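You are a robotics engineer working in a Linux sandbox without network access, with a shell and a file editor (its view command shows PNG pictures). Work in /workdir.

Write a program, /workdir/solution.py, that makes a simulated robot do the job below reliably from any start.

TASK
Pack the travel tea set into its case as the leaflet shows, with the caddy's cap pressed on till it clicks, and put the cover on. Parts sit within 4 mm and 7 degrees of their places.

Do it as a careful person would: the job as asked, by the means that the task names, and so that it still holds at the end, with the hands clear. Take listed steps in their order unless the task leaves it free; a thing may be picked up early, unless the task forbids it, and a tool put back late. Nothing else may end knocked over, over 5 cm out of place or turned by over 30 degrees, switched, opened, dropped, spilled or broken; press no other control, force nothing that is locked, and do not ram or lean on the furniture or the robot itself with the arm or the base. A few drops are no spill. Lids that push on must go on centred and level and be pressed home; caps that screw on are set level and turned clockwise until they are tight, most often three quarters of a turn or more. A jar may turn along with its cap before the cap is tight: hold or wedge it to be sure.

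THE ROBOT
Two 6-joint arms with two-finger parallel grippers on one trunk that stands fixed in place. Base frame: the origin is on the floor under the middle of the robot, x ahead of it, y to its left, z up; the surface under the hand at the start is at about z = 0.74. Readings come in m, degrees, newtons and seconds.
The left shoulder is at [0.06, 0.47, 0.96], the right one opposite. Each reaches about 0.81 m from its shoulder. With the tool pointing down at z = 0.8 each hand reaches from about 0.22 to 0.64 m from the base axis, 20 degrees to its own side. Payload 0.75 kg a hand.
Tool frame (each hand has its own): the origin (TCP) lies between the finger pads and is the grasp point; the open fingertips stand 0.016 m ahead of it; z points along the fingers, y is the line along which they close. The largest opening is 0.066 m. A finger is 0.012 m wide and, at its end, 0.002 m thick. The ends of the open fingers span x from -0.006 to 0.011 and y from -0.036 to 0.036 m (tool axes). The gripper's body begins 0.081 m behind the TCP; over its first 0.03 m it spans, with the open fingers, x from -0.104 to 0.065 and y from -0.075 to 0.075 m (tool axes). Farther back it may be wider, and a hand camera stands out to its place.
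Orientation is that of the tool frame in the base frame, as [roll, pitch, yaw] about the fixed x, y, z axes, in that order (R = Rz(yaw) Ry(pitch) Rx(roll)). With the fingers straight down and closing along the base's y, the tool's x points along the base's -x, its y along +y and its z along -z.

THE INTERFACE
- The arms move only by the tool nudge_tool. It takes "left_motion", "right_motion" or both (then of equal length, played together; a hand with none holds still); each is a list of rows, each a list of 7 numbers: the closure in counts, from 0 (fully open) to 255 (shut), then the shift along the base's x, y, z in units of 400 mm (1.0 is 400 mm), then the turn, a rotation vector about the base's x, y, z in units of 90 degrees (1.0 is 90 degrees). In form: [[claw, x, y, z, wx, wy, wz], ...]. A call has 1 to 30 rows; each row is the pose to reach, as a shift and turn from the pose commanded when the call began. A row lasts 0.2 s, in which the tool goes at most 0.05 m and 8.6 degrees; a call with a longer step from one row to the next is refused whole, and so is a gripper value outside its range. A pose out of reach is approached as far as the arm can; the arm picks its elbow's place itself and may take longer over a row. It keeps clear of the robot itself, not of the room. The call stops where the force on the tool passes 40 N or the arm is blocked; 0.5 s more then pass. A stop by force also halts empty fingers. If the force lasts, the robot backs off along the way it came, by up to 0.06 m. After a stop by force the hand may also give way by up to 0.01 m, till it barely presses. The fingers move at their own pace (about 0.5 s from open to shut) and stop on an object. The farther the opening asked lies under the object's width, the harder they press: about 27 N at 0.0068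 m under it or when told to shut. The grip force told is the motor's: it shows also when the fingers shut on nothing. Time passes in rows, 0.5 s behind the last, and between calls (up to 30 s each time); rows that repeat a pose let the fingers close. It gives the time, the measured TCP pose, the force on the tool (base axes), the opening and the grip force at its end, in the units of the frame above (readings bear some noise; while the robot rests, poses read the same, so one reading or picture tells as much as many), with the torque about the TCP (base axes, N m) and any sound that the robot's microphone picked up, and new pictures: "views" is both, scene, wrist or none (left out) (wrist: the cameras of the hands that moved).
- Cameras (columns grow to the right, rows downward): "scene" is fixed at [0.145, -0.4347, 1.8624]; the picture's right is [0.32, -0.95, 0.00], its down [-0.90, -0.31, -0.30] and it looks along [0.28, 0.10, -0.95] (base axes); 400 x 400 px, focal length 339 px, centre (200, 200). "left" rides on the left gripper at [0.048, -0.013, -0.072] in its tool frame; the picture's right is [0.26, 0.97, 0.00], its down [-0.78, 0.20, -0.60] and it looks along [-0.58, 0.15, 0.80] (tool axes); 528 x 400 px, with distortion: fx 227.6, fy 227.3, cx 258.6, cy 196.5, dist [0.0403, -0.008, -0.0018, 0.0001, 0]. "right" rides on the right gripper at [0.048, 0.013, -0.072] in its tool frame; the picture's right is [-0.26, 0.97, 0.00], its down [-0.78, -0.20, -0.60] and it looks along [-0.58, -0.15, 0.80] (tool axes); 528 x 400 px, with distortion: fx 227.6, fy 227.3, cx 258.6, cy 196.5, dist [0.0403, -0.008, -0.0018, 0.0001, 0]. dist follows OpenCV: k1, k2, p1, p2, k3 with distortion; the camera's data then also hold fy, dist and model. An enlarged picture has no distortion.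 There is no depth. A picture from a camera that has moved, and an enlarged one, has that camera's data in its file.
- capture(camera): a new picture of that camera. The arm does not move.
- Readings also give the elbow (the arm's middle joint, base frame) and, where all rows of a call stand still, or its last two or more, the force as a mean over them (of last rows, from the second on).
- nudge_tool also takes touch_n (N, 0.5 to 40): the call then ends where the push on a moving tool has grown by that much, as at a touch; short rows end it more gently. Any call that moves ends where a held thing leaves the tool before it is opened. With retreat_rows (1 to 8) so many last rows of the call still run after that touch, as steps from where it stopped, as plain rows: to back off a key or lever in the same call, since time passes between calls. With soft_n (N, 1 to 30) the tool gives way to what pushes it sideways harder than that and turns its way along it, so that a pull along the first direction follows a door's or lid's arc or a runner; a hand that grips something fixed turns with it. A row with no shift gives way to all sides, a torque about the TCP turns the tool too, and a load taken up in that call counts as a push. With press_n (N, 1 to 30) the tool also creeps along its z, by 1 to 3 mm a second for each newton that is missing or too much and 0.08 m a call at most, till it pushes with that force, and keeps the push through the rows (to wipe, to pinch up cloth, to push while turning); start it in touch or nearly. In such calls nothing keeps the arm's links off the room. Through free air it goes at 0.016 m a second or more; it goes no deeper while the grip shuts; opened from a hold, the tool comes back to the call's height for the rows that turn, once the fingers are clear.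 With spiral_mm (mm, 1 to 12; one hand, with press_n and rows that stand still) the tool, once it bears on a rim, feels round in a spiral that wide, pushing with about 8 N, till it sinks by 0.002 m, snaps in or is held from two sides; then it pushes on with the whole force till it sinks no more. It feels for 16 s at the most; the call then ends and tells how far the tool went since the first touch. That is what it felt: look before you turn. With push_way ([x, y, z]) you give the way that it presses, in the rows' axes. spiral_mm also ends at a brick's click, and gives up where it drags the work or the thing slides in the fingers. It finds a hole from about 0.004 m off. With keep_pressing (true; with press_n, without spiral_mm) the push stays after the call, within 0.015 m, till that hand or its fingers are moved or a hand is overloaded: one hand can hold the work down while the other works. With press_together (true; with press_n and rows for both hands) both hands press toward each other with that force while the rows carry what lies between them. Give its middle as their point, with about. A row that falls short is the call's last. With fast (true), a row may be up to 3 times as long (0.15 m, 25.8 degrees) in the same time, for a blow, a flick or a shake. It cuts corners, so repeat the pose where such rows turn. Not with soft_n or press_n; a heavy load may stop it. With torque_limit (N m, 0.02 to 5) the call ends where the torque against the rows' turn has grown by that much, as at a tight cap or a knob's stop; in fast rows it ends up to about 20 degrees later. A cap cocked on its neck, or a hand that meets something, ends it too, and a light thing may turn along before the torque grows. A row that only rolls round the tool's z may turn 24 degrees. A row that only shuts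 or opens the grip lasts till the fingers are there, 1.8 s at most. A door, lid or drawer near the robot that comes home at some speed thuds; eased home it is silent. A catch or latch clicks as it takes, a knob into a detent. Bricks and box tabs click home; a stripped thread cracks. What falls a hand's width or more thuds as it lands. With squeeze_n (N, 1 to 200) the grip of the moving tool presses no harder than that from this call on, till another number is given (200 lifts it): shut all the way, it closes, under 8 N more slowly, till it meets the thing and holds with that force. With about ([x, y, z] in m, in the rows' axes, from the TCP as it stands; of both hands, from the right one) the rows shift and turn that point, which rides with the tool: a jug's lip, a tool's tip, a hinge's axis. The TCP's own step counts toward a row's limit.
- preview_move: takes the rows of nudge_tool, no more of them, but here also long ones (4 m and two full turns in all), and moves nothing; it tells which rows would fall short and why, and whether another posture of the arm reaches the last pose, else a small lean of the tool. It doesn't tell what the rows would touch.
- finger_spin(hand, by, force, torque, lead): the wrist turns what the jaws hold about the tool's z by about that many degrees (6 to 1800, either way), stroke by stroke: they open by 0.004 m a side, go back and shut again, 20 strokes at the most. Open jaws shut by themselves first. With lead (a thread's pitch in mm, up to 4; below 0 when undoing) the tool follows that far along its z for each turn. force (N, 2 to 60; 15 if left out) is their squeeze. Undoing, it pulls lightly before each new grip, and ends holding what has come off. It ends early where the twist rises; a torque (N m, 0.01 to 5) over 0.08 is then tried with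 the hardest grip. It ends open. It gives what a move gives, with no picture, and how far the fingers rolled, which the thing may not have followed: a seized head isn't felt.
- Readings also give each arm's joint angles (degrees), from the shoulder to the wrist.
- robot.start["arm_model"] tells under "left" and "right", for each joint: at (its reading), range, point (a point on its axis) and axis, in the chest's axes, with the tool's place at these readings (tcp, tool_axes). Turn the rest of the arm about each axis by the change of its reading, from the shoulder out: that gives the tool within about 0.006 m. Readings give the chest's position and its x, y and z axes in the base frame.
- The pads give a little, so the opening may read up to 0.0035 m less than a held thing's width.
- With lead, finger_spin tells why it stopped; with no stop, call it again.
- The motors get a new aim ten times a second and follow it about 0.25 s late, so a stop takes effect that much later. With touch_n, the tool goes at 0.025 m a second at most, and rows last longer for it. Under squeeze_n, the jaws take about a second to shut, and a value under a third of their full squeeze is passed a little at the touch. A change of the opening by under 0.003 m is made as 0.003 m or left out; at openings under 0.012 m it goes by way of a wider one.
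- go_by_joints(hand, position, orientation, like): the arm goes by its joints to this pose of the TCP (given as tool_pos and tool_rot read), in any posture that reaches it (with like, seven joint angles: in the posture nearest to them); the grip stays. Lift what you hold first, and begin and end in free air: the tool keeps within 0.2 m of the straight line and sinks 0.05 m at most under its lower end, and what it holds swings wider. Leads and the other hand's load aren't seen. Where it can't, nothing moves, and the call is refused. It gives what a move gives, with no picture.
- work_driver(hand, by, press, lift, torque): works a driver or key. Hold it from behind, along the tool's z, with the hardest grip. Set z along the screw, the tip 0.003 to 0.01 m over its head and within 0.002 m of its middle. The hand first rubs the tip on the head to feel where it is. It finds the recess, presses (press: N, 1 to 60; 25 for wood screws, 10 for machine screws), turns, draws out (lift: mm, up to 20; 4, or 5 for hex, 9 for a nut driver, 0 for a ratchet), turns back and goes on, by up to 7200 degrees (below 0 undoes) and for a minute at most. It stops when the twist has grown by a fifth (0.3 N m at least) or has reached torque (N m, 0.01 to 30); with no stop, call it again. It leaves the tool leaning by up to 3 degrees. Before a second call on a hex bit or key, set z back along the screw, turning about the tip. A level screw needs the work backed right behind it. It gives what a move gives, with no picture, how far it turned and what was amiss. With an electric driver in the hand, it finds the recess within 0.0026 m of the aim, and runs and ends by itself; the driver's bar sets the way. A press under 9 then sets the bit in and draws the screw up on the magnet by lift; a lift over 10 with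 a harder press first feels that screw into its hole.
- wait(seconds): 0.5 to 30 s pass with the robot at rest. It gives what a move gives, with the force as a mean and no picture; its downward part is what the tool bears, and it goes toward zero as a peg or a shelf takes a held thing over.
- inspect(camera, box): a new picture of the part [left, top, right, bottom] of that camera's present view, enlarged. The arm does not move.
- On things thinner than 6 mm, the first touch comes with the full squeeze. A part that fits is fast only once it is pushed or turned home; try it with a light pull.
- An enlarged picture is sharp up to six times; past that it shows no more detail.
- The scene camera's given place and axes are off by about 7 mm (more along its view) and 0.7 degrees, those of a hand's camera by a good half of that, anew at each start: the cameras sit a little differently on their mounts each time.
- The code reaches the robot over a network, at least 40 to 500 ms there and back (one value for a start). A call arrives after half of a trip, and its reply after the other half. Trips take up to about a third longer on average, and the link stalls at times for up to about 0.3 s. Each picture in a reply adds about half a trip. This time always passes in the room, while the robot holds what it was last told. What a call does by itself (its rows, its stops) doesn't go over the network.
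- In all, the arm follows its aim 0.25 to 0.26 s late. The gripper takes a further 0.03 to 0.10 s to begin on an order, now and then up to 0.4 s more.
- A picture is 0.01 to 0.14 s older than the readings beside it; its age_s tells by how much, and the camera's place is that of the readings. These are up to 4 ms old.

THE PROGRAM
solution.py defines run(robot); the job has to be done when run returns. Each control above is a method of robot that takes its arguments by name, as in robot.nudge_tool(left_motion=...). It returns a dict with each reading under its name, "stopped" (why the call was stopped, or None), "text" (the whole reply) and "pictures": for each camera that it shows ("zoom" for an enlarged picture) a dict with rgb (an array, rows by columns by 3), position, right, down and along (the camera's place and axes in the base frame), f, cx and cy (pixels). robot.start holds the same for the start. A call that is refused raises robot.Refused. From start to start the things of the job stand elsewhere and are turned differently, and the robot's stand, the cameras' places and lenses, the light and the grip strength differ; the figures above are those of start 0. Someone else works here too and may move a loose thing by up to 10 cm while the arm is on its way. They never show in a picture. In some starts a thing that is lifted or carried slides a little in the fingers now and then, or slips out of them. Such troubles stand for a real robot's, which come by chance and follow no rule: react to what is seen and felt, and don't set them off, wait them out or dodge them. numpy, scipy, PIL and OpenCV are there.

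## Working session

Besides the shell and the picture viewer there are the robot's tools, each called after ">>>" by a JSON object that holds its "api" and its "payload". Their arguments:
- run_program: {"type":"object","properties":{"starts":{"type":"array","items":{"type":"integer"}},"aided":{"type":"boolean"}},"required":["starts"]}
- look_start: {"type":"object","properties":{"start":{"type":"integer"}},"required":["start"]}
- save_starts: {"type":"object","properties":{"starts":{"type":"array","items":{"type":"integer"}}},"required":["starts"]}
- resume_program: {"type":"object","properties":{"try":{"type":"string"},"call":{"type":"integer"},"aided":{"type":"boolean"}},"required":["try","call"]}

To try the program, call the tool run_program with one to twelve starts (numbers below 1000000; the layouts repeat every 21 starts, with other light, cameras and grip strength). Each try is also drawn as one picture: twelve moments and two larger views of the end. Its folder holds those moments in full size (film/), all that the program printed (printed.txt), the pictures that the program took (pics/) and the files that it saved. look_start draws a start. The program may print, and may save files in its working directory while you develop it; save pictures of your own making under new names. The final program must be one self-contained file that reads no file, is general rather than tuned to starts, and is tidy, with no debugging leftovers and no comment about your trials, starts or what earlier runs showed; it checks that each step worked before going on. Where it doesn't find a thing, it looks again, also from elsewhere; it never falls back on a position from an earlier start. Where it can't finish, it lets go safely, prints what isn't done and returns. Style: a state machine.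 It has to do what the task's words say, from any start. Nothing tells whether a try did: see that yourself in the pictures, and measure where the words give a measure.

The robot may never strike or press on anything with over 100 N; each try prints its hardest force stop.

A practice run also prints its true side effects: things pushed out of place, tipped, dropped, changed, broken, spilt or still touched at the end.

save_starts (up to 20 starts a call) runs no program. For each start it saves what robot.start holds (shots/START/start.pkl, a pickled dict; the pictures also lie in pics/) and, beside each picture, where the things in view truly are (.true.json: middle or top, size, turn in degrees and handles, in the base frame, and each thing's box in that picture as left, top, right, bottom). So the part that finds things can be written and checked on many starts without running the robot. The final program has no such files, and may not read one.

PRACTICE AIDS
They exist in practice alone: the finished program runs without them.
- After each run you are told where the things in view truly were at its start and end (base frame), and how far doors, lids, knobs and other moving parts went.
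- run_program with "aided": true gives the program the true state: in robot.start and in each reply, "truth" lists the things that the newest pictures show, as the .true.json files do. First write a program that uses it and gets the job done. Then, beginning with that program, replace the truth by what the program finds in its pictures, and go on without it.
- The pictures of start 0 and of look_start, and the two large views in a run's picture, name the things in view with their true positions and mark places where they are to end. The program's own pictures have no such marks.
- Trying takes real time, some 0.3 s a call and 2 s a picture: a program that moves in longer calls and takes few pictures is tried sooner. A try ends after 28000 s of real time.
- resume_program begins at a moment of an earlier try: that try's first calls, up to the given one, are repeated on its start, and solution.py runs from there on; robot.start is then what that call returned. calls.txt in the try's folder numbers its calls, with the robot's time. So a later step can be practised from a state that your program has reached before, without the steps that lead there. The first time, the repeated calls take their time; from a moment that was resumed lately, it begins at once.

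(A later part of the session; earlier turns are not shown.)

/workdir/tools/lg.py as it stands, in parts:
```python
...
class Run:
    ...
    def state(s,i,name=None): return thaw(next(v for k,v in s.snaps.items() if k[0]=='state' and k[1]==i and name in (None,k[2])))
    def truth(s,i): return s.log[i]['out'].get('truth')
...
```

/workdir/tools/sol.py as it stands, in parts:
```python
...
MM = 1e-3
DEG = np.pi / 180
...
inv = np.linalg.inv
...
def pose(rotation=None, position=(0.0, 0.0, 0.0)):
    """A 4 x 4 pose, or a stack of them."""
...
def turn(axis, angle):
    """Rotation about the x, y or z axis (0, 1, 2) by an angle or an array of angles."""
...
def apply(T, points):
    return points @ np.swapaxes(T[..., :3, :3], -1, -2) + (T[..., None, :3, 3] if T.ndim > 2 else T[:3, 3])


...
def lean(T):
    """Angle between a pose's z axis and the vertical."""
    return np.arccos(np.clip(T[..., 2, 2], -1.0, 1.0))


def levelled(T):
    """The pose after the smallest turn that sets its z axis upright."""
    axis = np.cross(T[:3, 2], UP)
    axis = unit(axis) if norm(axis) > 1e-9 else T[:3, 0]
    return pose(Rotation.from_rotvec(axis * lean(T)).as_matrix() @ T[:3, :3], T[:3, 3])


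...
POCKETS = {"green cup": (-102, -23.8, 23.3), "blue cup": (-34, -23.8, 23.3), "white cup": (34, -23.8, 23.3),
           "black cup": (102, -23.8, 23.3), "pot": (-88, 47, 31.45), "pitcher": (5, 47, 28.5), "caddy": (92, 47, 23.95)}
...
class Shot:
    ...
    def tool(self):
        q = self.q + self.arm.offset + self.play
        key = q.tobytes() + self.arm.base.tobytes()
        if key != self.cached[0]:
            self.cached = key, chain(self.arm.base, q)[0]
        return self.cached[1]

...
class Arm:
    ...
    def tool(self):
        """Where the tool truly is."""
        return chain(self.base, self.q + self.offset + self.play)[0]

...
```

```bash
cd /workdir; cat src/e_arm.py src/g_plan.py
```

```text
# ---------------------------------------------------------------- moving an arm

OPEN = 0.066
FRICTION = np.array([0.33, 0.66, 0.43, 0.1, 0.08, 0.3]) * DEG
SAG = np.array([2.75, 1.5, 3.0]) * DEG
SCATTER = spread(0.5, 0.12)


class Blocked(Exception):
    """An arm cannot go where it is meant to."""


class Arm:
    """One arm. It rests off its aim by a pose offset, by its sag, and by a friction band against
    each joint's last motion. A Kalman filter learns the three, and every row makes up for them."""

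    def __init__(self, robot, hand):
        self.robot, self.hand, self.reply = robot, hand, robot.start
        start = robot.start
        shoulder = start["chest position"] + np.array(start["arm_model"][hand]["point"][1]) @ start["chest axes"]
        self.given_base = self.base = pose(None, shoulder)
        self.side = 1 if hand == "left" else -1
        self.given_mount = inv(self.reading) @ camera_pose(start["pictures"][hand])
        self.mount, self.offset, self.play = self.given_mount, np.zeros(6), np.zeros(6)
        self.claw, self.heard, self.shunned = 0.0, "", []
        self._restart(sagged=True)

    @property
    def reading(self):
        rotation = Rotation.from_euler("xyz", self.reply[self.hand + "_tool_rot"], degrees=True)
        return pose(rotation.as_matrix(), self.reply[self.hand + "_tool_pos"])

    @property
    def q(self):
        return joints(self.given_base, self.reading)

    @property
    def tool(self):
        """Where the tool truly is."""
        return chain(self.base, self.q + self.offset + self.play)[0]

    @property
    def width(self):
        return self.reply[self.hand + "_grip_width"]

    @property
    def push(self):
        """The force with which the tool presses down, friction included."""
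        return self.reply[self.hand + "_contact_force"][2]

    def solve(self, T):
        """True joint angles for true tool poses, and whether the arm can take them with ease."""
        q = joints(self.base, T)
        return q, np.all((np.minimum(q, q - self.offset) > JOINT_LOW) & (q - self.offset < JOINT_HIGH), axis=-1)

    def drawn_in(self, T):
        """Tool poses eased into reach: set steeper where the wrist would be nearly straight,
        and drawn toward the shoulder where they lie too far out."""
        waist, _, _, roll, pitch, _ = np.moveaxis(joints(self.base, T), -1, 0)
        steeper = 0.6 * np.maximum(19 * DEG - pitch * np.sign(np.cos(roll) + 0.5), 0)
        T = pose(turn(2, waist) @ turn(1, steeper) @ turn(2, -waist) @ T[..., :3, :3], T[..., :3, 3])
        wrist = T[..., :3, 3] - HAND_LENGTH * T[..., :3, 2] - self.base[:3, 3]
        excess = norm(wrist[..., :2], axis=-1) - np.sqrt(np.maximum((REACH - 4 * MM) ** 2 - wrist[..., 2] ** 2, 0))
        return shifted(T, -np.maximum(excess, 0)[..., None] * unit(wrist * [1, 1, 0]))

    def _restart(self, sagged):
        """Begin the filter anew, with the aim taken from the readings."""
        self.lag = np.r_[np.zeros(6), FRICTION, SAG]
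        self.lag_doubt = np.diag(np.r_[spread(3, 1.0), 0.2 * FRICTION + 0.02 * DEG, 0.3 * SAG] ** 2)
        self.aim = self.q - sagged * self._slopes(self.q, np.zeros(6))[0] @ self.lag

    def _slopes(self, q, way):
        """How the joints' lag depends on the filter's state, and on a change of the tool's pose."""
        T, axes, points = chain(self.given_base, np.maximum(q, JOINT_LOW - JOINT_SLACK))
        by_pose = inv(twists(axes, points, T))
        lever = np.cross(axes, T[:3, 3] - 0.12 * T[:3, 2] - points)[:, 2]
        sag = -lever[:, None] * np.eye(4)[[3, 0, 1, 2, 2, 3], :3]
        return np.c_[by_pose[:, :3] @ T[:3, :3].T, by_pose[:, 3:], -np.diag(way), sag], by_pose

    def _send(self, aims):
        """Play joint aims as rows."""
        targets, last = [], chain(self.given_base, self.aim)[0]
        for T in chain(self.given_base, aims)[0]:
            step = log6(inv(last) @ T)
            targets += list(between(last, T, int(max(norm(step[:3]) / 0.048, norm(step[3:]) / (8.2 * DEG))) + 1))
            last = T
        for batch in np.array_split(np.array(targets), (len(targets) + 20) // 21):
            base = chain(self.given_base, self.aim)[0]
            rotvec = Rotation.from_matrix(batch[:, :3, :3] @ base[:3, :3].T).as_rotvec(degrees=True)
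            rows = np.c_[np.full(len(batch), self.claw), (batch[:, :3, 3] - base[:3, 3]) / 0.4, rotvec / 90]
            self.reply = self.robot.nudge_tool(**{self.hand + "_motion": rows.tolist()})
            self.aim = joints(self.given_base, batch[-1])
            self.heard += str(self.reply.get("heard", ""))
            if self.reply["stopped"] or "out of reach" in self.reply["text"]:
                self._restart(sagged=not self.reply["stopped"])
                raise Blocked(self.reply["stopped"] or "out of reach")

    def _learn(self, H, by_pose, lag):
        """Correct the filter by the lag measured at some joints. A wild reading counts for less."""
        error = lag - H @ self.lag
        doubt = H @ self.lag_doubt @ H.T + by_pose * SCATTER ** 2 @ by_pose.T + (0.04 * DEG) ** 2 * np.eye(len(H))
        gain = self.lag_doubt @ H.T @ inv(doubt) / max(1.0, np.sqrt(error @ inv(doubt) @ error / 40))
        self.lag = self.lag + gain @ error
        self.lag_doubt -= gain @ H @ self.lag_doubt

    def follow(self, path, learn=np.inf):
        """Go through true joint angles, one row each. An end that is too high by learn or more
        is put down to a contact, and does not teach the filter."""
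        path = np.asarray(path) - self.offset - self.play
        if (path < np.minimum(JOINT_LOW - JOINT_SLACK, self.q - DEG)).any() or (path > JOINT_HIGH + JOINT_SLACK).any():
            raise Blocked("out of reach")
        here, way, aims, before = self.q, np.zeros(6), [], self.reading
        for q in path:
            moves = np.abs(q - here) > 0.05 * DEG
            way, here = np.where(moves, np.sign(q - here), way), np.where(moves, q, here)
            slopes, by_pose = self._slopes(here, way)
            aims.append(here - slopes @ self.lag)
        wanted, aimed = chain(self.given_base, np.array([path, aims]))[0][..., :3, 3]
        if norm(aimed - wanted, axis=1).max() > 0.06:
            self._restart(sagged=True)
            raise Blocked("the arm lags too far")
        self._send(np.array(aims + aims[-1:] * 2))
        travel = min(norm(log6(inv(before) @ self.reading) * [1, 1, 1, 0.2, 0.2, 0.2]), 0.3)
        self.lag_doubt[:6, :6] += np.diag(spread(0.1 + 3 * travel, 0.02 + 0.6 * travel) ** 2)
        if way.any() and max(self.reading[2, 3] - wanted[-1, 2], 0) < learn:
            self._learn(slopes[way != 0], by_pose[way != 0], (self.q - self.aim)[way != 0])

    def straight(self, T, step=0.012, learn=np.inf):
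        """Go along a straight line to a true tool pose."""
        way = log6(inv(self.tool) @ T)
        count = int(max(norm(way[:3]) / step, norm(way[3:]) / (5 * DEG))) + 1
        self.follow(self.solve(between(self.tool, T, count))[0], learn)

    def settle(self, T, within, learn=np.inf):
        """Go to a true tool pose, and try again while it is missed. Returns the last miss."""
        for _ in range(4):
            self.straight(T, 0.008, learn)
            miss = log6(inv(self.tool) @ T)
            if (self.tool - T)[2, 3] >= learn or norm(miss[:3] * [1, 1, 0.5]) < within and norm(miss[3:]) < 0.8 * DEG:
                break
        return norm(miss[:3])

    def grip(self, width):
        """Open the fingers to a width, or shut them (width 0)."""
        self.claw = float(np.clip(255 * (1 - width / OPEN), 0, 255))
        self._send(np.array([self.aim] * 2))

    def look(self):
        reply = self.robot.capture(camera=self.hand)
        self.heard += str(reply.get("heard", ""))
        return Shot(self, reply["pictures"][self.hand])


# ---------------------------------------------------------------- planning grips and ways

# Height of the grip on the thing, how far the fingertips reach past it, width there, opening to go in.
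HOLDS = {name: np.array(values) * MM for name, values in {
    "scoop": (12.5, 4.5, 22, 42), "pot": (33, 9, 59.5, 66), "pitcher": (45, 11, 52.5, 66), "caddy": (41, 10, 45, 62),
    "cap": (10, 6, 46, 62), "infuser": (33.5, 4.5, 54, 66), "lid": (21, 4.5, 14, 34), "cover": (112.5, 10, 16, 44),
    **{name: (29, 7, 46.3, 63) for name in PARTS if "cup" in name}}.items()}
TRANSIT, BACK_OFF, LET_GO = 0.826, 0.075, 0.012
RELAY = 3.0


@functools.cache
def grips(name):
    """Tool poses, in a thing's frame, that hold it across its y axis, and what each costs.
    The dear ones hold it high up and by the very fingertips, which reaches farther.
    The scoop is held off its middle, so that the camera sees both its ends."""
    shape, (height, depth) = SHAPES[name], HOLDS[name][:2]
    table = [(tilt, side, height, depth, abs(side) / 8) for side in (range(-48, 49, 8) if name == "scoop" else [0])
             for tilt in (0, 9, 18, 26, 33, 40, 46, 52, -9, -18, -26, -33, -40)]
    if shape.round:
        top = max(height, min(shape.height - 8 * MM, height + 5 * MM))
        table += [(tilt, 0, top, reach * MM, 18 - 2.5 * reach) for tilt in (43, 46, 49, 52, 55) for reach in (6.5, 4.5, 2.5)]
    tilt, side, height, depth, cost = np.array(table).T
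    R = turn(0, side * DEG) @ turn(1, np.pi - tilt * DEG)
    place = height[:, None] * UP - PAD_X * MM * R[..., 0] - (TIP * MM - depth)[:, None] * R[..., 2]
    return pose(R, place - [0.016 * (name == "scoop"), 0, 0]), cost


def equivalents(name, T, arm):
    """The poses in which a thing looks the same as at T."""
    if not SHAPES[name].round:
        return T @ pose(yaws(180))
    x, y, _ = T[2, :3] if lean(T) > 30 * DEG else (T - arm.base)[:3, 3] * [1, 1, 0] @ T[:3, :3]
    return T @ pose(turn(2, np.arctan2(y, x)) @ yaws(6))


def skin(x, y, z, step):
    """Points on the faces of a box."""
    axes = [np.linspace(*span, int(np.ceil((span[1] - span[0]) / step)) + 1) for span in (x, y, z)]
    return [p for p in itertools.product(*axes) if any(v in span for v, span in zip(p, (x, y, z)))]


STAND = Body("stand", Shape([box((-300, 180), (-620, 620), (0, 828))]), np.eye(4))
HAND = np.array(skin((-22, 22), (-76, 76), (-104, -79), 19) + skin((22, 66), (-28, 28), (-110, -72), 19)
                + skin((-114, -22), (-28, 28), (-136, -88), 20) + skin((-35, 35), (-30, 30), (-230, -100), 35)) * MM


def hand_cloud(width):
    """Points on the hand at an opening, each with the room that it needs."""
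    z = np.array([TIP, 12, 7, 0, -8, -18, -32, -47, -60])
    half, outer = np.interp(-z, [-TIP, 47], [5.1, 27]), np.interp(-z, [-TIP, 21, 47], [2.5, 17.5, 26])
    points = [np.c_[PAD_X + s * half, side * (width / MM / 2 + y), z] * MM
              for side in (-1, 1) for s in (-1, 0, 1) for y in ((TIP - z) * 0.09, outer)]
    flanges = [(PAD_X + s * x, side * (width / MM / 2 + y), z) for side in (-1, 1) for s in (-1, 1) for y in (28, 37) for x, z in FLANGE]
    body = np.r_[HAND, np.array(flanges) * MM]
    return np.r_[np.c_[np.concatenate(points), np.tile(1 + (TIP - z) / 20, len(points)) * MM],
                 np.c_[body, np.full(len(body), 5 * MM)]]


def load_cloud(shape, grip):
    """Points on a held thing, each with the room that it needs."""
    points = shape.points[::max(1, len(shape.points) // 60)]
    if not shape.round:
        points = np.r_[points, rectangle(*shape.corners[-1, :2] / MM, 0, 20)[:, :3]]
    return np.c_[apply(inv(grip), points), np.full(len(points), 0.12 * shape.radius)]


def clearance(poses, cloud, bodies, floor=TABLE, most=0.02):
    """For each tool pose, the least room that a cloud has to spare, up to a limit."""
    P = apply(np.float32(poses), np.float32(cloud[:, :3]))
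    room = np.minimum(P[..., 2] - floor, most + cloud[:, 3])
    for body in (STAND, *bodies):
        corners = apply(body.T, body.shape.corners)
        low, high = corners.min(0) - most - 6 * MM, corners.max(0) + most + 6 * MM
        near = np.nonzero((P[..., 2] < high[2]) & (P[..., 1] < high[1]) & (P[..., 1] > low[1])
                          & (P[..., 0] < high[0]) & (P[..., 0] > low[0]))
        room[near] = np.minimum(room[near], body.gap(P[near]))
    return (room - cloud[:, 3]).min(-1)


def backed(T, by):
    return shifted(T, -by * T[..., :3, 2])


def raised(T, cloud):
    """Tool poses lifted, where need be, till a cloud clears everything that stands on the table."""
    lowest = (apply(T, cloud[:, :3])[..., 2] - cloud[:, 3]).min(-1)
    return shifted(T, np.maximum(TRANSIT - lowest, 0)[..., None] * UP)


def strain(arm, T):
    """How awkward tool poses are for an arm (infinite where it cannot take them).
    Poses like one that has failed count as awkward too."""
    q, possible = arm.solve(T)
    _, shoulder, elbow, roll, pitch, spin = np.moveaxis(q / DEG, -1, 0)
    cost = ((np.maximum(shoulder - 68, 0) / 3) ** 2 + (np.maximum(42 - elbow, 0) / 12) ** 2
            + (np.maximum(26 - pitch, 0) / 8) ** 2 + (roll / 70) ** 4 + (spin / 150) ** 4)
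    for failed in arm.shunned:
        cost += 2 * np.exp(-np.square((T - failed) / [0.5, 0.5, 0.5, 0.04]).sum((-2, -1)))
    return np.where(possible, cost, np.inf)


def stances(arm, name, T, bodies, opening, held=None):
    """For each grip (or the one held), the best tool pose on a thing that is at a pose, and its cost."""
    poses, (holds, prices) = equivalents(name, T, arm), grips(name) if held is None else (held[None], 0.0)
    tools = poses[:, None] @ holds
    lift = max(TRANSIT - apply(poses[0], SHAPES[name].points)[:, 2].min(), 0.02) * UP
    away = arm.drawn_in(np.stack([shifted(tools, lift), backed(tools, BACK_OFF)]))
    cost = (strain(arm, tools) + 0.3 * strain(arm, away).sum(0) + 0.5 * prices
            + ((np.pi - lean(tools)) / (32 * DEG)) ** 2 + (tools[..., 2, 1] / 0.25) ** 2)
    cloud, tried = hand_cloud(opening), np.zeros(cost.shape, bool)
    for _ in range(len(poses)):
        best = cost.argmin(0), np.arange(cost.shape[1])
        fresh = tuple(index[~tried[best] & np.isfinite(cost[best])] for index in best)
        if not len(fresh[0]):
            break
        T = tools[fresh]
        room = clearance(T, cloud, bodies)
        way = np.stack([backed(T, by) for by in (0.025, 0.05, BACK_OFF)] + [shifted(T, share * lift) for share in (0.4, 1)])
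        spare = np.minimum(clearance(arm.drawn_in(way), cloud, bodies).min(0), clearance(T, cloud[cloud[:, 2] < -0.03], bodies))
        cost[fresh] += np.where(np.minimum(room, spare) > -0.3 * MM, 2 * (1 - spare / 0.02) ** 4 + np.exp(-room / MM), np.inf)
        tried[fresh] = True
    best = cost.argmin(0), np.arange(cost.shape[1])
    return cost[best], tools[best]


@dataclasses.dataclass
class Leg:
    """One arm's way to take a thing from its origin to a goal (None for its seat) with one grip."""
    cost: float
    name: str
    arm: Arm
    grip: np.ndarray
    origin: np.ndarray
    take: np.ndarray
    goal: np.ndarray
    leave: np.ndarray


def free_spots(scene, name):
    """Poses on flat, open ground between the arms where a part could be set down, with their costs, best first."""
    shape, bodies = SHAPES[name], scene.others("board")
    spots = lattice(((0.31, 0.6), (-0.3, 0.3)), 0.015, TABLE, yaws(360 if shape.round else 30, (0, 180)))
    foot = apply(spots, shape.patches[-1][0] * [1, 1, 0])
    level = scene.level(foot)
    spots[:, 2, 3] = level[:, 0]
    room = np.min([body.gap(foot + 0.012 * UP).min(1) for body in bodies], axis=0)
    far = np.hypot(spots[:, 0, 3] - 0.06, np.abs(spots[:, 1, 3]) + 0.47)
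    costs = np.maximum(far - 0.55, 0) / 0.04 + np.maximum(0.05 - room, 0) / 0.02
    costs[(np.ptp(level, axis=1) > 0) | (room < 0.012) | (foot[..., 0].min(1) < 0.275)] = np.inf
    while np.isfinite(costs.min()):
        spot = spots[costs.argmin()]
        yield spot, costs.min()
        costs[(norm(spots[:, :2, 3] - spot[:2, 3], axis=1) < 0.04) & (np.abs(spots[:, :3, 0] @ spot[:3, 0]) > 0.95)] = np.inf


def plan(scene, arms, name, aside=False):
    """The next leg toward a thing's seat: straight there, or to a free spot from where it goes better.
    To set a part aside is to take it to any free spot. A scoop that lies rolled over against
    something is laid down there as it is, and rights itself."""
    bodies, origin, (_, _, width, opening) = scene.others(name), scene.bodies[name].T, HOLDS[name]
    rolled = name == "scoop" and 25 * DEG < lean(origin) < 70 * DEG
    rest = toppled(SHAPES[name], turn(0, np.arcsin(origin[2, 1])))[0] if rolled else np.eye(4)

    def table(T, opening):
        return {arm: stances(arm, name, T, bodies, opening) for arm in arms}

    def best(sources, targets, goal):
        arm = min(arms, key=lambda arm: (sources[arm][0] + targets[arm][0]).min())
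        costs = sources[arm][0] + targets[arm][0]
        k = costs.argmin()
        return Leg(costs[k], name, arm, grips(name)[0][k], origin, sources[arm][1][k], goal, targets[arm][1][k])

    sources = table(origin, opening)
    targets = None if aside else table(scene.seat(name), min(width + LET_GO, OPEN))
    legs = [] if aside else [best(sources, targets, None)]
    for count, (spot, cost) in enumerate(itertools.islice(free_spots(scene, name), 30) if name in PARTS else ()):
        least = min((leg.cost for leg in legs), default=np.inf)
        if least < RELAY + cost + 0.5 or (count > 5 and least < 15):
            break
        there = table(spot, opening)
        legs.append(best(sources, table(spot @ rest, opening) if rolled else there, spot @ rest))
        legs[-1].cost += RELAY + 0.3 * cost + (0 if aside else best(there, targets, None).cost)
    return min((leg for leg in legs if np.isfinite(leg.cost)), key=lambda leg: leg.cost, default=None)


def diverted(scene, leg, grip, aside):
    """A leg with a new end that suits the present grip: the seat, else a free spot, else its origin."""
    name = leg.name
    spots = free_spots(scene, name) if name in PARTS and "case" not in scene.lost else ()
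    goals = [] if aside else [leg.goal]
    for goal in itertools.chain(goals, (spot for spot, _ in itertools.islice(spots, 30)), [leg.origin]):
        cost, tool = stances(leg.arm, name, scene.seat(name) if goal is None else goal, scene.others(name),
                             min(HOLDS[name][2] + LET_GO, OPEN), grip)
        if cost[0] < 15:
            return dataclasses.replace(leg, grip=grip, goal=goal, leave=tool[0])
    lowest = [apply(T, SHAPES[name].points)[:, 2].min() for T in (leg.origin, leg.take @ inv(grip))]
    leave = shifted(leg.take, (lowest[0] - lowest[1]) * UP)
    return dataclasses.replace(leg, grip=grip, goal=leave @ inv(grip), leave=leave)


def outlooks(arm, point, bodies):
    """Tool poses from which an arm's camera sees a point from up to three sides, and their cost."""
    radial, tilts = np.arctan2(*(point - arm.base[:3, 3])[1::-1]), np.arange(-10, 51, 10) * DEG
    R = pointing(radial + np.array([[-55], [0], [55]]) * DEG, tilts)
    T = raised(pose(R, point - R @ [-0.06, 0.0, 0.165]), hand_cloud(OPEN))
    costs = strain(arm, T) + (tilts / (40 * DEG)) ** 2
    costs[clearance(T, hand_cloud(OPEN), bodies) < 0.015] = np.inf
    return [row[cost.argmin()] for row, cost in zip(T, costs) if cost.min() < 20], np.minimum(costs.min(1), 20).sum()


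def route(arm, goal, cloud, bodies):
    """Joint angles for a way to a tool pose: direct where that is clear, else higher and nearer the shoulder."""
    start, best = arm.tool, (-np.inf, None)
    for rise, pull in ((0, 0), (0.03, 0), (0.03, 0.04), (0.07, 0.06), (0.1, 0.12), (0.12, 0.18)):
        vias = [shifted(T, rise * UP - pull * unit((T - arm.base)[:3, 3] * [1, 1, 0])) for T in (start, goal) if rise]
        q, possible = arm.solve(np.array([start] + vias + [goal]))
        if not possible[1:].all():
            continue
        marks = np.r_[0, np.cumsum(np.abs(np.diff(q, axis=0) / [1, 1, 1.5, 2, 2, 2]).max(1) + 1e-6)]
        count = int(marks[-1] / (3.5 * DEG)) + 3
        at = marks[-1] * (0.5 - 0.5 * np.cos(np.pi * np.arange(count + 1) / count))
        path = np.stack([np.interp(at, marks, angles) for angles in q.T], 1)
        tools, _, points = chain(arm.base, path)
        room = clearance(tools, cloud, bodies, TRANSIT - 0.025, 0.03)
        forearm = points[:, 2:3] + np.linspace(0, 1, 7)[:, None] * (points[:, 3:4] - points[:, 2:3])
        room = np.min([room] + [body.gap(forearm).min(1) - 0.035 for body in bodies if body.name == "leaflet"], axis=0)
        needed = np.min([room[k] - 2 * MM + 0.2 * norm(tools[:, :3, 3] - tools[k, :3, 3], axis=1) for k in (0, -1)], axis=0)
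        best = max(best, ((room - np.minimum(needed, 0.015)).min(), path[1:]), key=lambda entry: entry[0])
        if best[0] >= 0:
            break
    if best[0] < -0.012:
        raise Blocked("no free way")
    return best[1]
```

```bash
cd /workdir; sed -n 326,380p runs/020_start13/trace.txt | cut -c1-240; cd tools; cat > r20.py <<'E'
from lg import *
import sys
for run in sys.argv[1:]:
    R=Run(run); print(run)
    for k in R.snaps:
        if k[0]=='state' and k[2] in('accept','release','insert'):
            j=R.state(k[1],k[2])
            if j.name not in('pot','infuser','lid') or (k[2]!='accept' and j.leg.goal is not None): continue
            C=inv(levelled(j.scene.bodies['case'].T)); b=j.scene.bodies[j.name]
            T=b.T if k[2]=='accept' else j.arm.tool@inv(j.grip)
            e=apply(C,apply(T,b.shape.middle))[:2]/MM-POCKETS['pot'][:2]
            i=max(i for i in range(k[1]+1) if R.log[i]['name']=='capture')
            tr=R.truth(i); c=[t for t in tr if t['name']=='fitted tea case']; t=[t for t in tr if NAMES.get(t['name'])==j.name]
            te=''
            if c and t: te=apply(inv(pose(turn(2,c[0]['yaw']*DEG),np.array(c[0]['centre'])*[1,1,0])),np.array(t[0]['centre']))[:2]/MM-POCKETS['pot'][:2]
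            print('  ',k[1],k[2],j.name,'est',e.round(1),'true',np.round(te,1) if len(te) else '', 'lean %.1f'%(lean(T)/DEG))
E
python r20.py 020_start13 020_start10 020_start19 020_start11 020_start58
```

```text
602 preview infuser w=65.7 f=[ 3.6 -9.6 -6.2]
   look 609: 2 seen | case 0.83 [ 3.9  0.7 -0.2] tilt 0/0 yaw 0.0 
   look 610: 3 seen | pot 0.99 [ 4.5  0.4 -0.4] tilt 0/0 
== infuser right cost 0.0 tilt 0/0 seat t=1335 cpu=113 wall=1067
   look 613: 2 seen | infuser 0.80 [ 3.4 -0.2  0.3] tilt 0/0 
   look 615: 2 seen | infuser 0.94 [ 3.4 -0.2  0.3] tilt 0/0 
618 carry infuser w=52.7 f=[ 0.  -0.4  5. ]
   look 620: 2 seen  | held 0.89 [ 1.6 -1.  -1.6] tilt 0/0 grip [-2.  -0.2  0.4 -0.   0.2  0.1]
621 line_up infuser w=52.7 f=[12.2  6.8 -1.9]
   look 622: 3 seen | case 0.80 [ 3.9  1.2 -0.2] tilt 0/0 yaw -0.2 | held 0.91 [ 3.6  0.2 -0.4] tilt 0/0 grip [-1.9 -0.1  0.4  0.1  0.2  0.1]
   look 624: 3 seen | case 0.80 [ 4.   1.2 -0.2] tilt 0/0 yaw -0.2 | held 0.92 [ 3.7  0.5 -0.8] tilt 0/0 grip [-1.9 -0.1  0.4  0.1  0.2  0.1]
   look 626: 3 seen | case 0.80 [ 3.9  1.2 -0.2] tilt 0/0 yaw -0.2 | held 0.92 [ 4.1  0.4 -0.3] tilt 0/0 grip [-1.9 -0.1  0.3  0.1  0.3  0.1]
626 insert infuser w=52.7 f=[2.6 0.6 3.6]
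      627 miss [0.5 0.  1.1] f [1.3 0.3 2.9] gap 31.2
      628 miss [ 0.3  0.1 -0.7] f [2.4 0.3 3.1] gap 18.9
      629 miss [1.  0.4 1.8] f [1.4 1.  6.4] gap -0.0
   look 630: 2 seen  | held 0.88 [2.9 0.1 0.4] tilt 0/0 grip [-2.  -0.1  0.6  0.1 -0.2  0.1]
630 release infuser w=52.7 f=[1.4 1.  6.4]
   look 634: 3 seen | infuser 0.76 [2.2 0.5 1.6] tilt 2/0 
634 accept infuser w=65.7 f=[-0.6  0.1 -6.6]
== lid left cost 3.0 tilt 1/0 [0.325, -0.015, 0.74] t=1381 cpu=115 wall=1097
   look 641: 2 seen | lid 0.90 [ 4.6  1.1 -0.3] tilt 1/0 
   look 643: 2 seen | lid 0.86 [ 2.8  1.2 -0.3] tilt 1/0 
646 carry lid w=13.9 f=[ 3.8 -1.   4.7]
   look 648: 2 seen  | held 0.85 [1.1 1.7 0.2] tilt 1/0 grip [-1.3  0.3  1.3  0.1  2.  -0.1]
649 line_up lid w=13.9 f=[-8.6 17.6 -1.4]
   look 650: 3 seen  | held 0.89 [ 2.8  0.8 -0.7] tilt 1/1 grip [-1.4  0.4  1.5  0.6  2.2 -0.1]
   look 652: 3 seen  | held 0.92 [ 3.7 -0.1 -2.1] tilt 1/1 grip [ 0.1  0.3  1.   0.4  0.6 -0.1]
652 set_down lid w=13.9 f=[ 0.5 -1.7  2.3]
      653 miss [ 0.4  0.9 -1.4] f [  8.3 -18.2  -4.8] gap 4.6
      654 miss [ 1.1 -0.2 -0.1] f [-7.1 12.2  2.8] gap -1.4
654 release lid w=13.9 f=[-7.1 12.2  2.8]
   look 658: 3 seen | lid 0.98 [ 2.8 -0.8 -0. ] tilt 0/0 
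658 preview lid w=26.0 f=[-1.2  1.5 -4.9]
   look 664: 1 seen | case 0.77 [ 3.6  1.  -0.1] tilt 0/0 yaw 0.1 
   look 665: 2 seen | infuser 0.68 [ 3.4  0.2 -0.2] tilt 0/0 
== lid right cost 0.0 tilt 0/0 seat t=1452 cpu=117 wall=1136
   look 669: 2 seen | lid 0.99 [ 3.1 -0.5 -0.4] tilt 0/0 
   look 671: 2 seen | lid 0.96 [ 2.9 -0.7 -0.5] tilt 0/0 
674 carry lid w=13.9 f=[-5.3 -7.9  3.3]
   look 676: 2 seen  | held 0.86 [ 1.4 -1.5 -1.1] tilt 1/0 grip [-3.4 -0.3  1.4 -0.1  1.  -0. ]
677 line_up lid w=13.9 f=[12.5  6.3 -2.8]
   look 678: 2 seen | case 0.74 [ 3.9  0.6 -0. ] tilt 0/0 yaw 0.2 | held 0.81 [ 2.6 -0.3 -1.7] tilt 0/2 grip [-3.4 -0.2  1.1  0.   1.3 -0. ]
   look 680: 2 seen | case 0.74 [ 3.9  0.7 -0. ] tilt 0/0 yaw 0.0 | held 0.76 [ 3.2 -0.7 -1.3] tilt 0/1 grip [-3.4 -0.2  1.  -0.2  1.2 -0. ]
   look 682: 2 seen | case 0.77 [ 3.4  1.  -0. ] tilt 0/0 yaw -0.2 | held 0.83 [ 2.6 -0.2 -1. ] tilt 1/1 grip [-2.6  0.   1.4  0.3 -0.3 -0. ]
682 insert lid w=13.9 f=[0.  1.5 2.3]
      683 miss [-0.5 -0.3 -0.8] f [10.1  3.6 -3.9] gap 9.9
      684 miss [ 0.9  0.2 -0. ] f [0.4 0.8 3.1] gap 0.0
      685 miss [1.1 0.3 1.7] f [1.9 1.1 7.1] gap -0.2
   look 686: 2 seen  | held 0.90 [ 2.9 -0.1 -0.4] tilt 1/0 grip [-2.  -0.1  1.3  0.1 -1.3 -0. ]
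686 release lid w=13.9 f=[1.9 1.1 7.1]
   look 690: 2 seen | lid 0.90 [ 4.8  1.  -1.6] tilt 2/0 
690 accept lid w=26.0 f=[ 0.2 -0.2 -5.7]
690 preview cover w=26.0 f=[ 0.2 -0.2 -5.7]
   look 693: 2 seen | case 0.81 [ 3.7  0.7 -0. ] tilt 0/0 yaw 0.3 
020_start13
   506 insert pot est [-0.1  0.2] true [-0.4 -0.9] lean 0.1
   512 release pot est [-0.2 -0.2] true [-0.4 -0.9] lean 0.2
   516 accept pot est [ 0.2 -0.7] true [ 0.6 -0.9] lean 0.3
   626 insert infuser est [ 0.2 -0.5] true [ 0.6 -0.9] lean 0.1
   630 release infuser est [-0.6 -1.2] true [-1.5 -1.8] lean 0.2
   634 accept infuser est [-0.  -1.5] true [-1.5 -1.8] lean 1.6
   682 insert lid est [-1.8 -1. ] true [-2.5 -1.8] lean 1.5
   686 release lid est [-2.7 -1.7] true [-3.5 -2.8] lean 0.7
   690 accept lid est [-4.5 -2.7] true [-3.5 -2.8] lean 1.8
020_start10
   305 insert pot est [-0.5 -0.6] true [ 0.3 -1.6] lean 0.0
   309 release pot est [-0.2  1.2] true [ 0.4 -0.6] lean 0.2
   313 accept pot est [-0.   0.9] true [-0.6 -0.5] lean 0.5
   451 insert infuser est [-0.6  1.2] true [-0.5  0.5] lean 0.3
   455 release infuser est [-0.6  1.3] true [0.5 0.4] lean 0.4
   459 accept infuser est [0.1 1.9] true [-0.3  2.5] lean 0.4
   511 insert lid est [-0.6  4.1] true [-0.2  3.5] lean 2.2
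   517 release lid est [-0.3  3.1] true [-0.3  2.5] lean 0.1
   521 accept lid est [-0.9  4.7] true [-1.2  3.6] lean 1.5
020_start19
   447 insert pot est [ 0.7 -1.4] true [ 0.2 -2.6] lean 0.6
   451 release pot est [-0.3  0.8] true [-0.6 -0.5] lean 0.1
   455 accept pot est [-1.1 -0.3] true [-0.7 -1.5] lean 0.3
   639 insert infuser est [-0.3 -1.4] true [ 0.2 -2.6] lean 0.3
   643 release infuser est [-1.7  0.4] true [-0.6 -0.5] lean 0.1
   647 accept infuser est [-1.4 -1.8] true [-0.7 -1.5] lean 1.1
   695 insert lid est [-0.5 -1.5] true [-0.9 -3.5] lean 0.5
   699 release lid est [-1.2 -0.9] true [-0.8 -2.5] lean 1.8
   703 accept lid est [-0.8 -1.5] true [-0.8 -2.5] lean 2.7
020_start11
   444 insert pot est [-1.   1.5] true [-0.4  1.1] lean 0.5
   450 release pot est [-0.7  0.7] true [0.6 0.1] lean 0.2
   454 accept pot est [-0.6  1.7] true [-0.4  1.1] lean 0.6
   555 insert infuser est [-0.1  1.8] true [0.6 1.1] lean 0.0
   561 release infuser est [0.6 1.3] true [0.7 2.1] lean 0.4
   565 accept infuser est [1.5 0.5] true [1.6 1. ] lean 0.2
   616 insert lid est [ 5.  -4.6] true [ 6.4 -5.1] lean 1.9
   623 release lid est [1.  1.2] true [2.6 0. ] lean 0.8
   627 accept lid est [0.6 2.8] true [1.6 1. ] lean 1.4
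020_start58
   377 insert pot est [ 1.2 -0.3] true [ 1.7 -0.9] lean 0.1
   381 release pot est [-0.1  0.8] true [0.4 0.9] lean 0.3
   385 accept pot est [0.1 0.6] true [0.4 0.9] lean 0.1
   463 insert infuser est [-0.   0.8] true [0.4 0.9] lean 0.0
   467 release infuser est [ 0.3 -0.5] true [-0.4 -0.3] lean 0.5
   471 accept infuser est [-0.4  1.2] true [-0.6  0.7] lean 0.2
   520 insert lid est [-2.   2.5] true [-1.9  2.6] lean 1.9
   525 release lid est [-0.9  0. ] true [-0.6  0.7] lean 0.2
   529 accept lid est [-0.3  0. ] true [-0.6  0.7] lean 5.1
```

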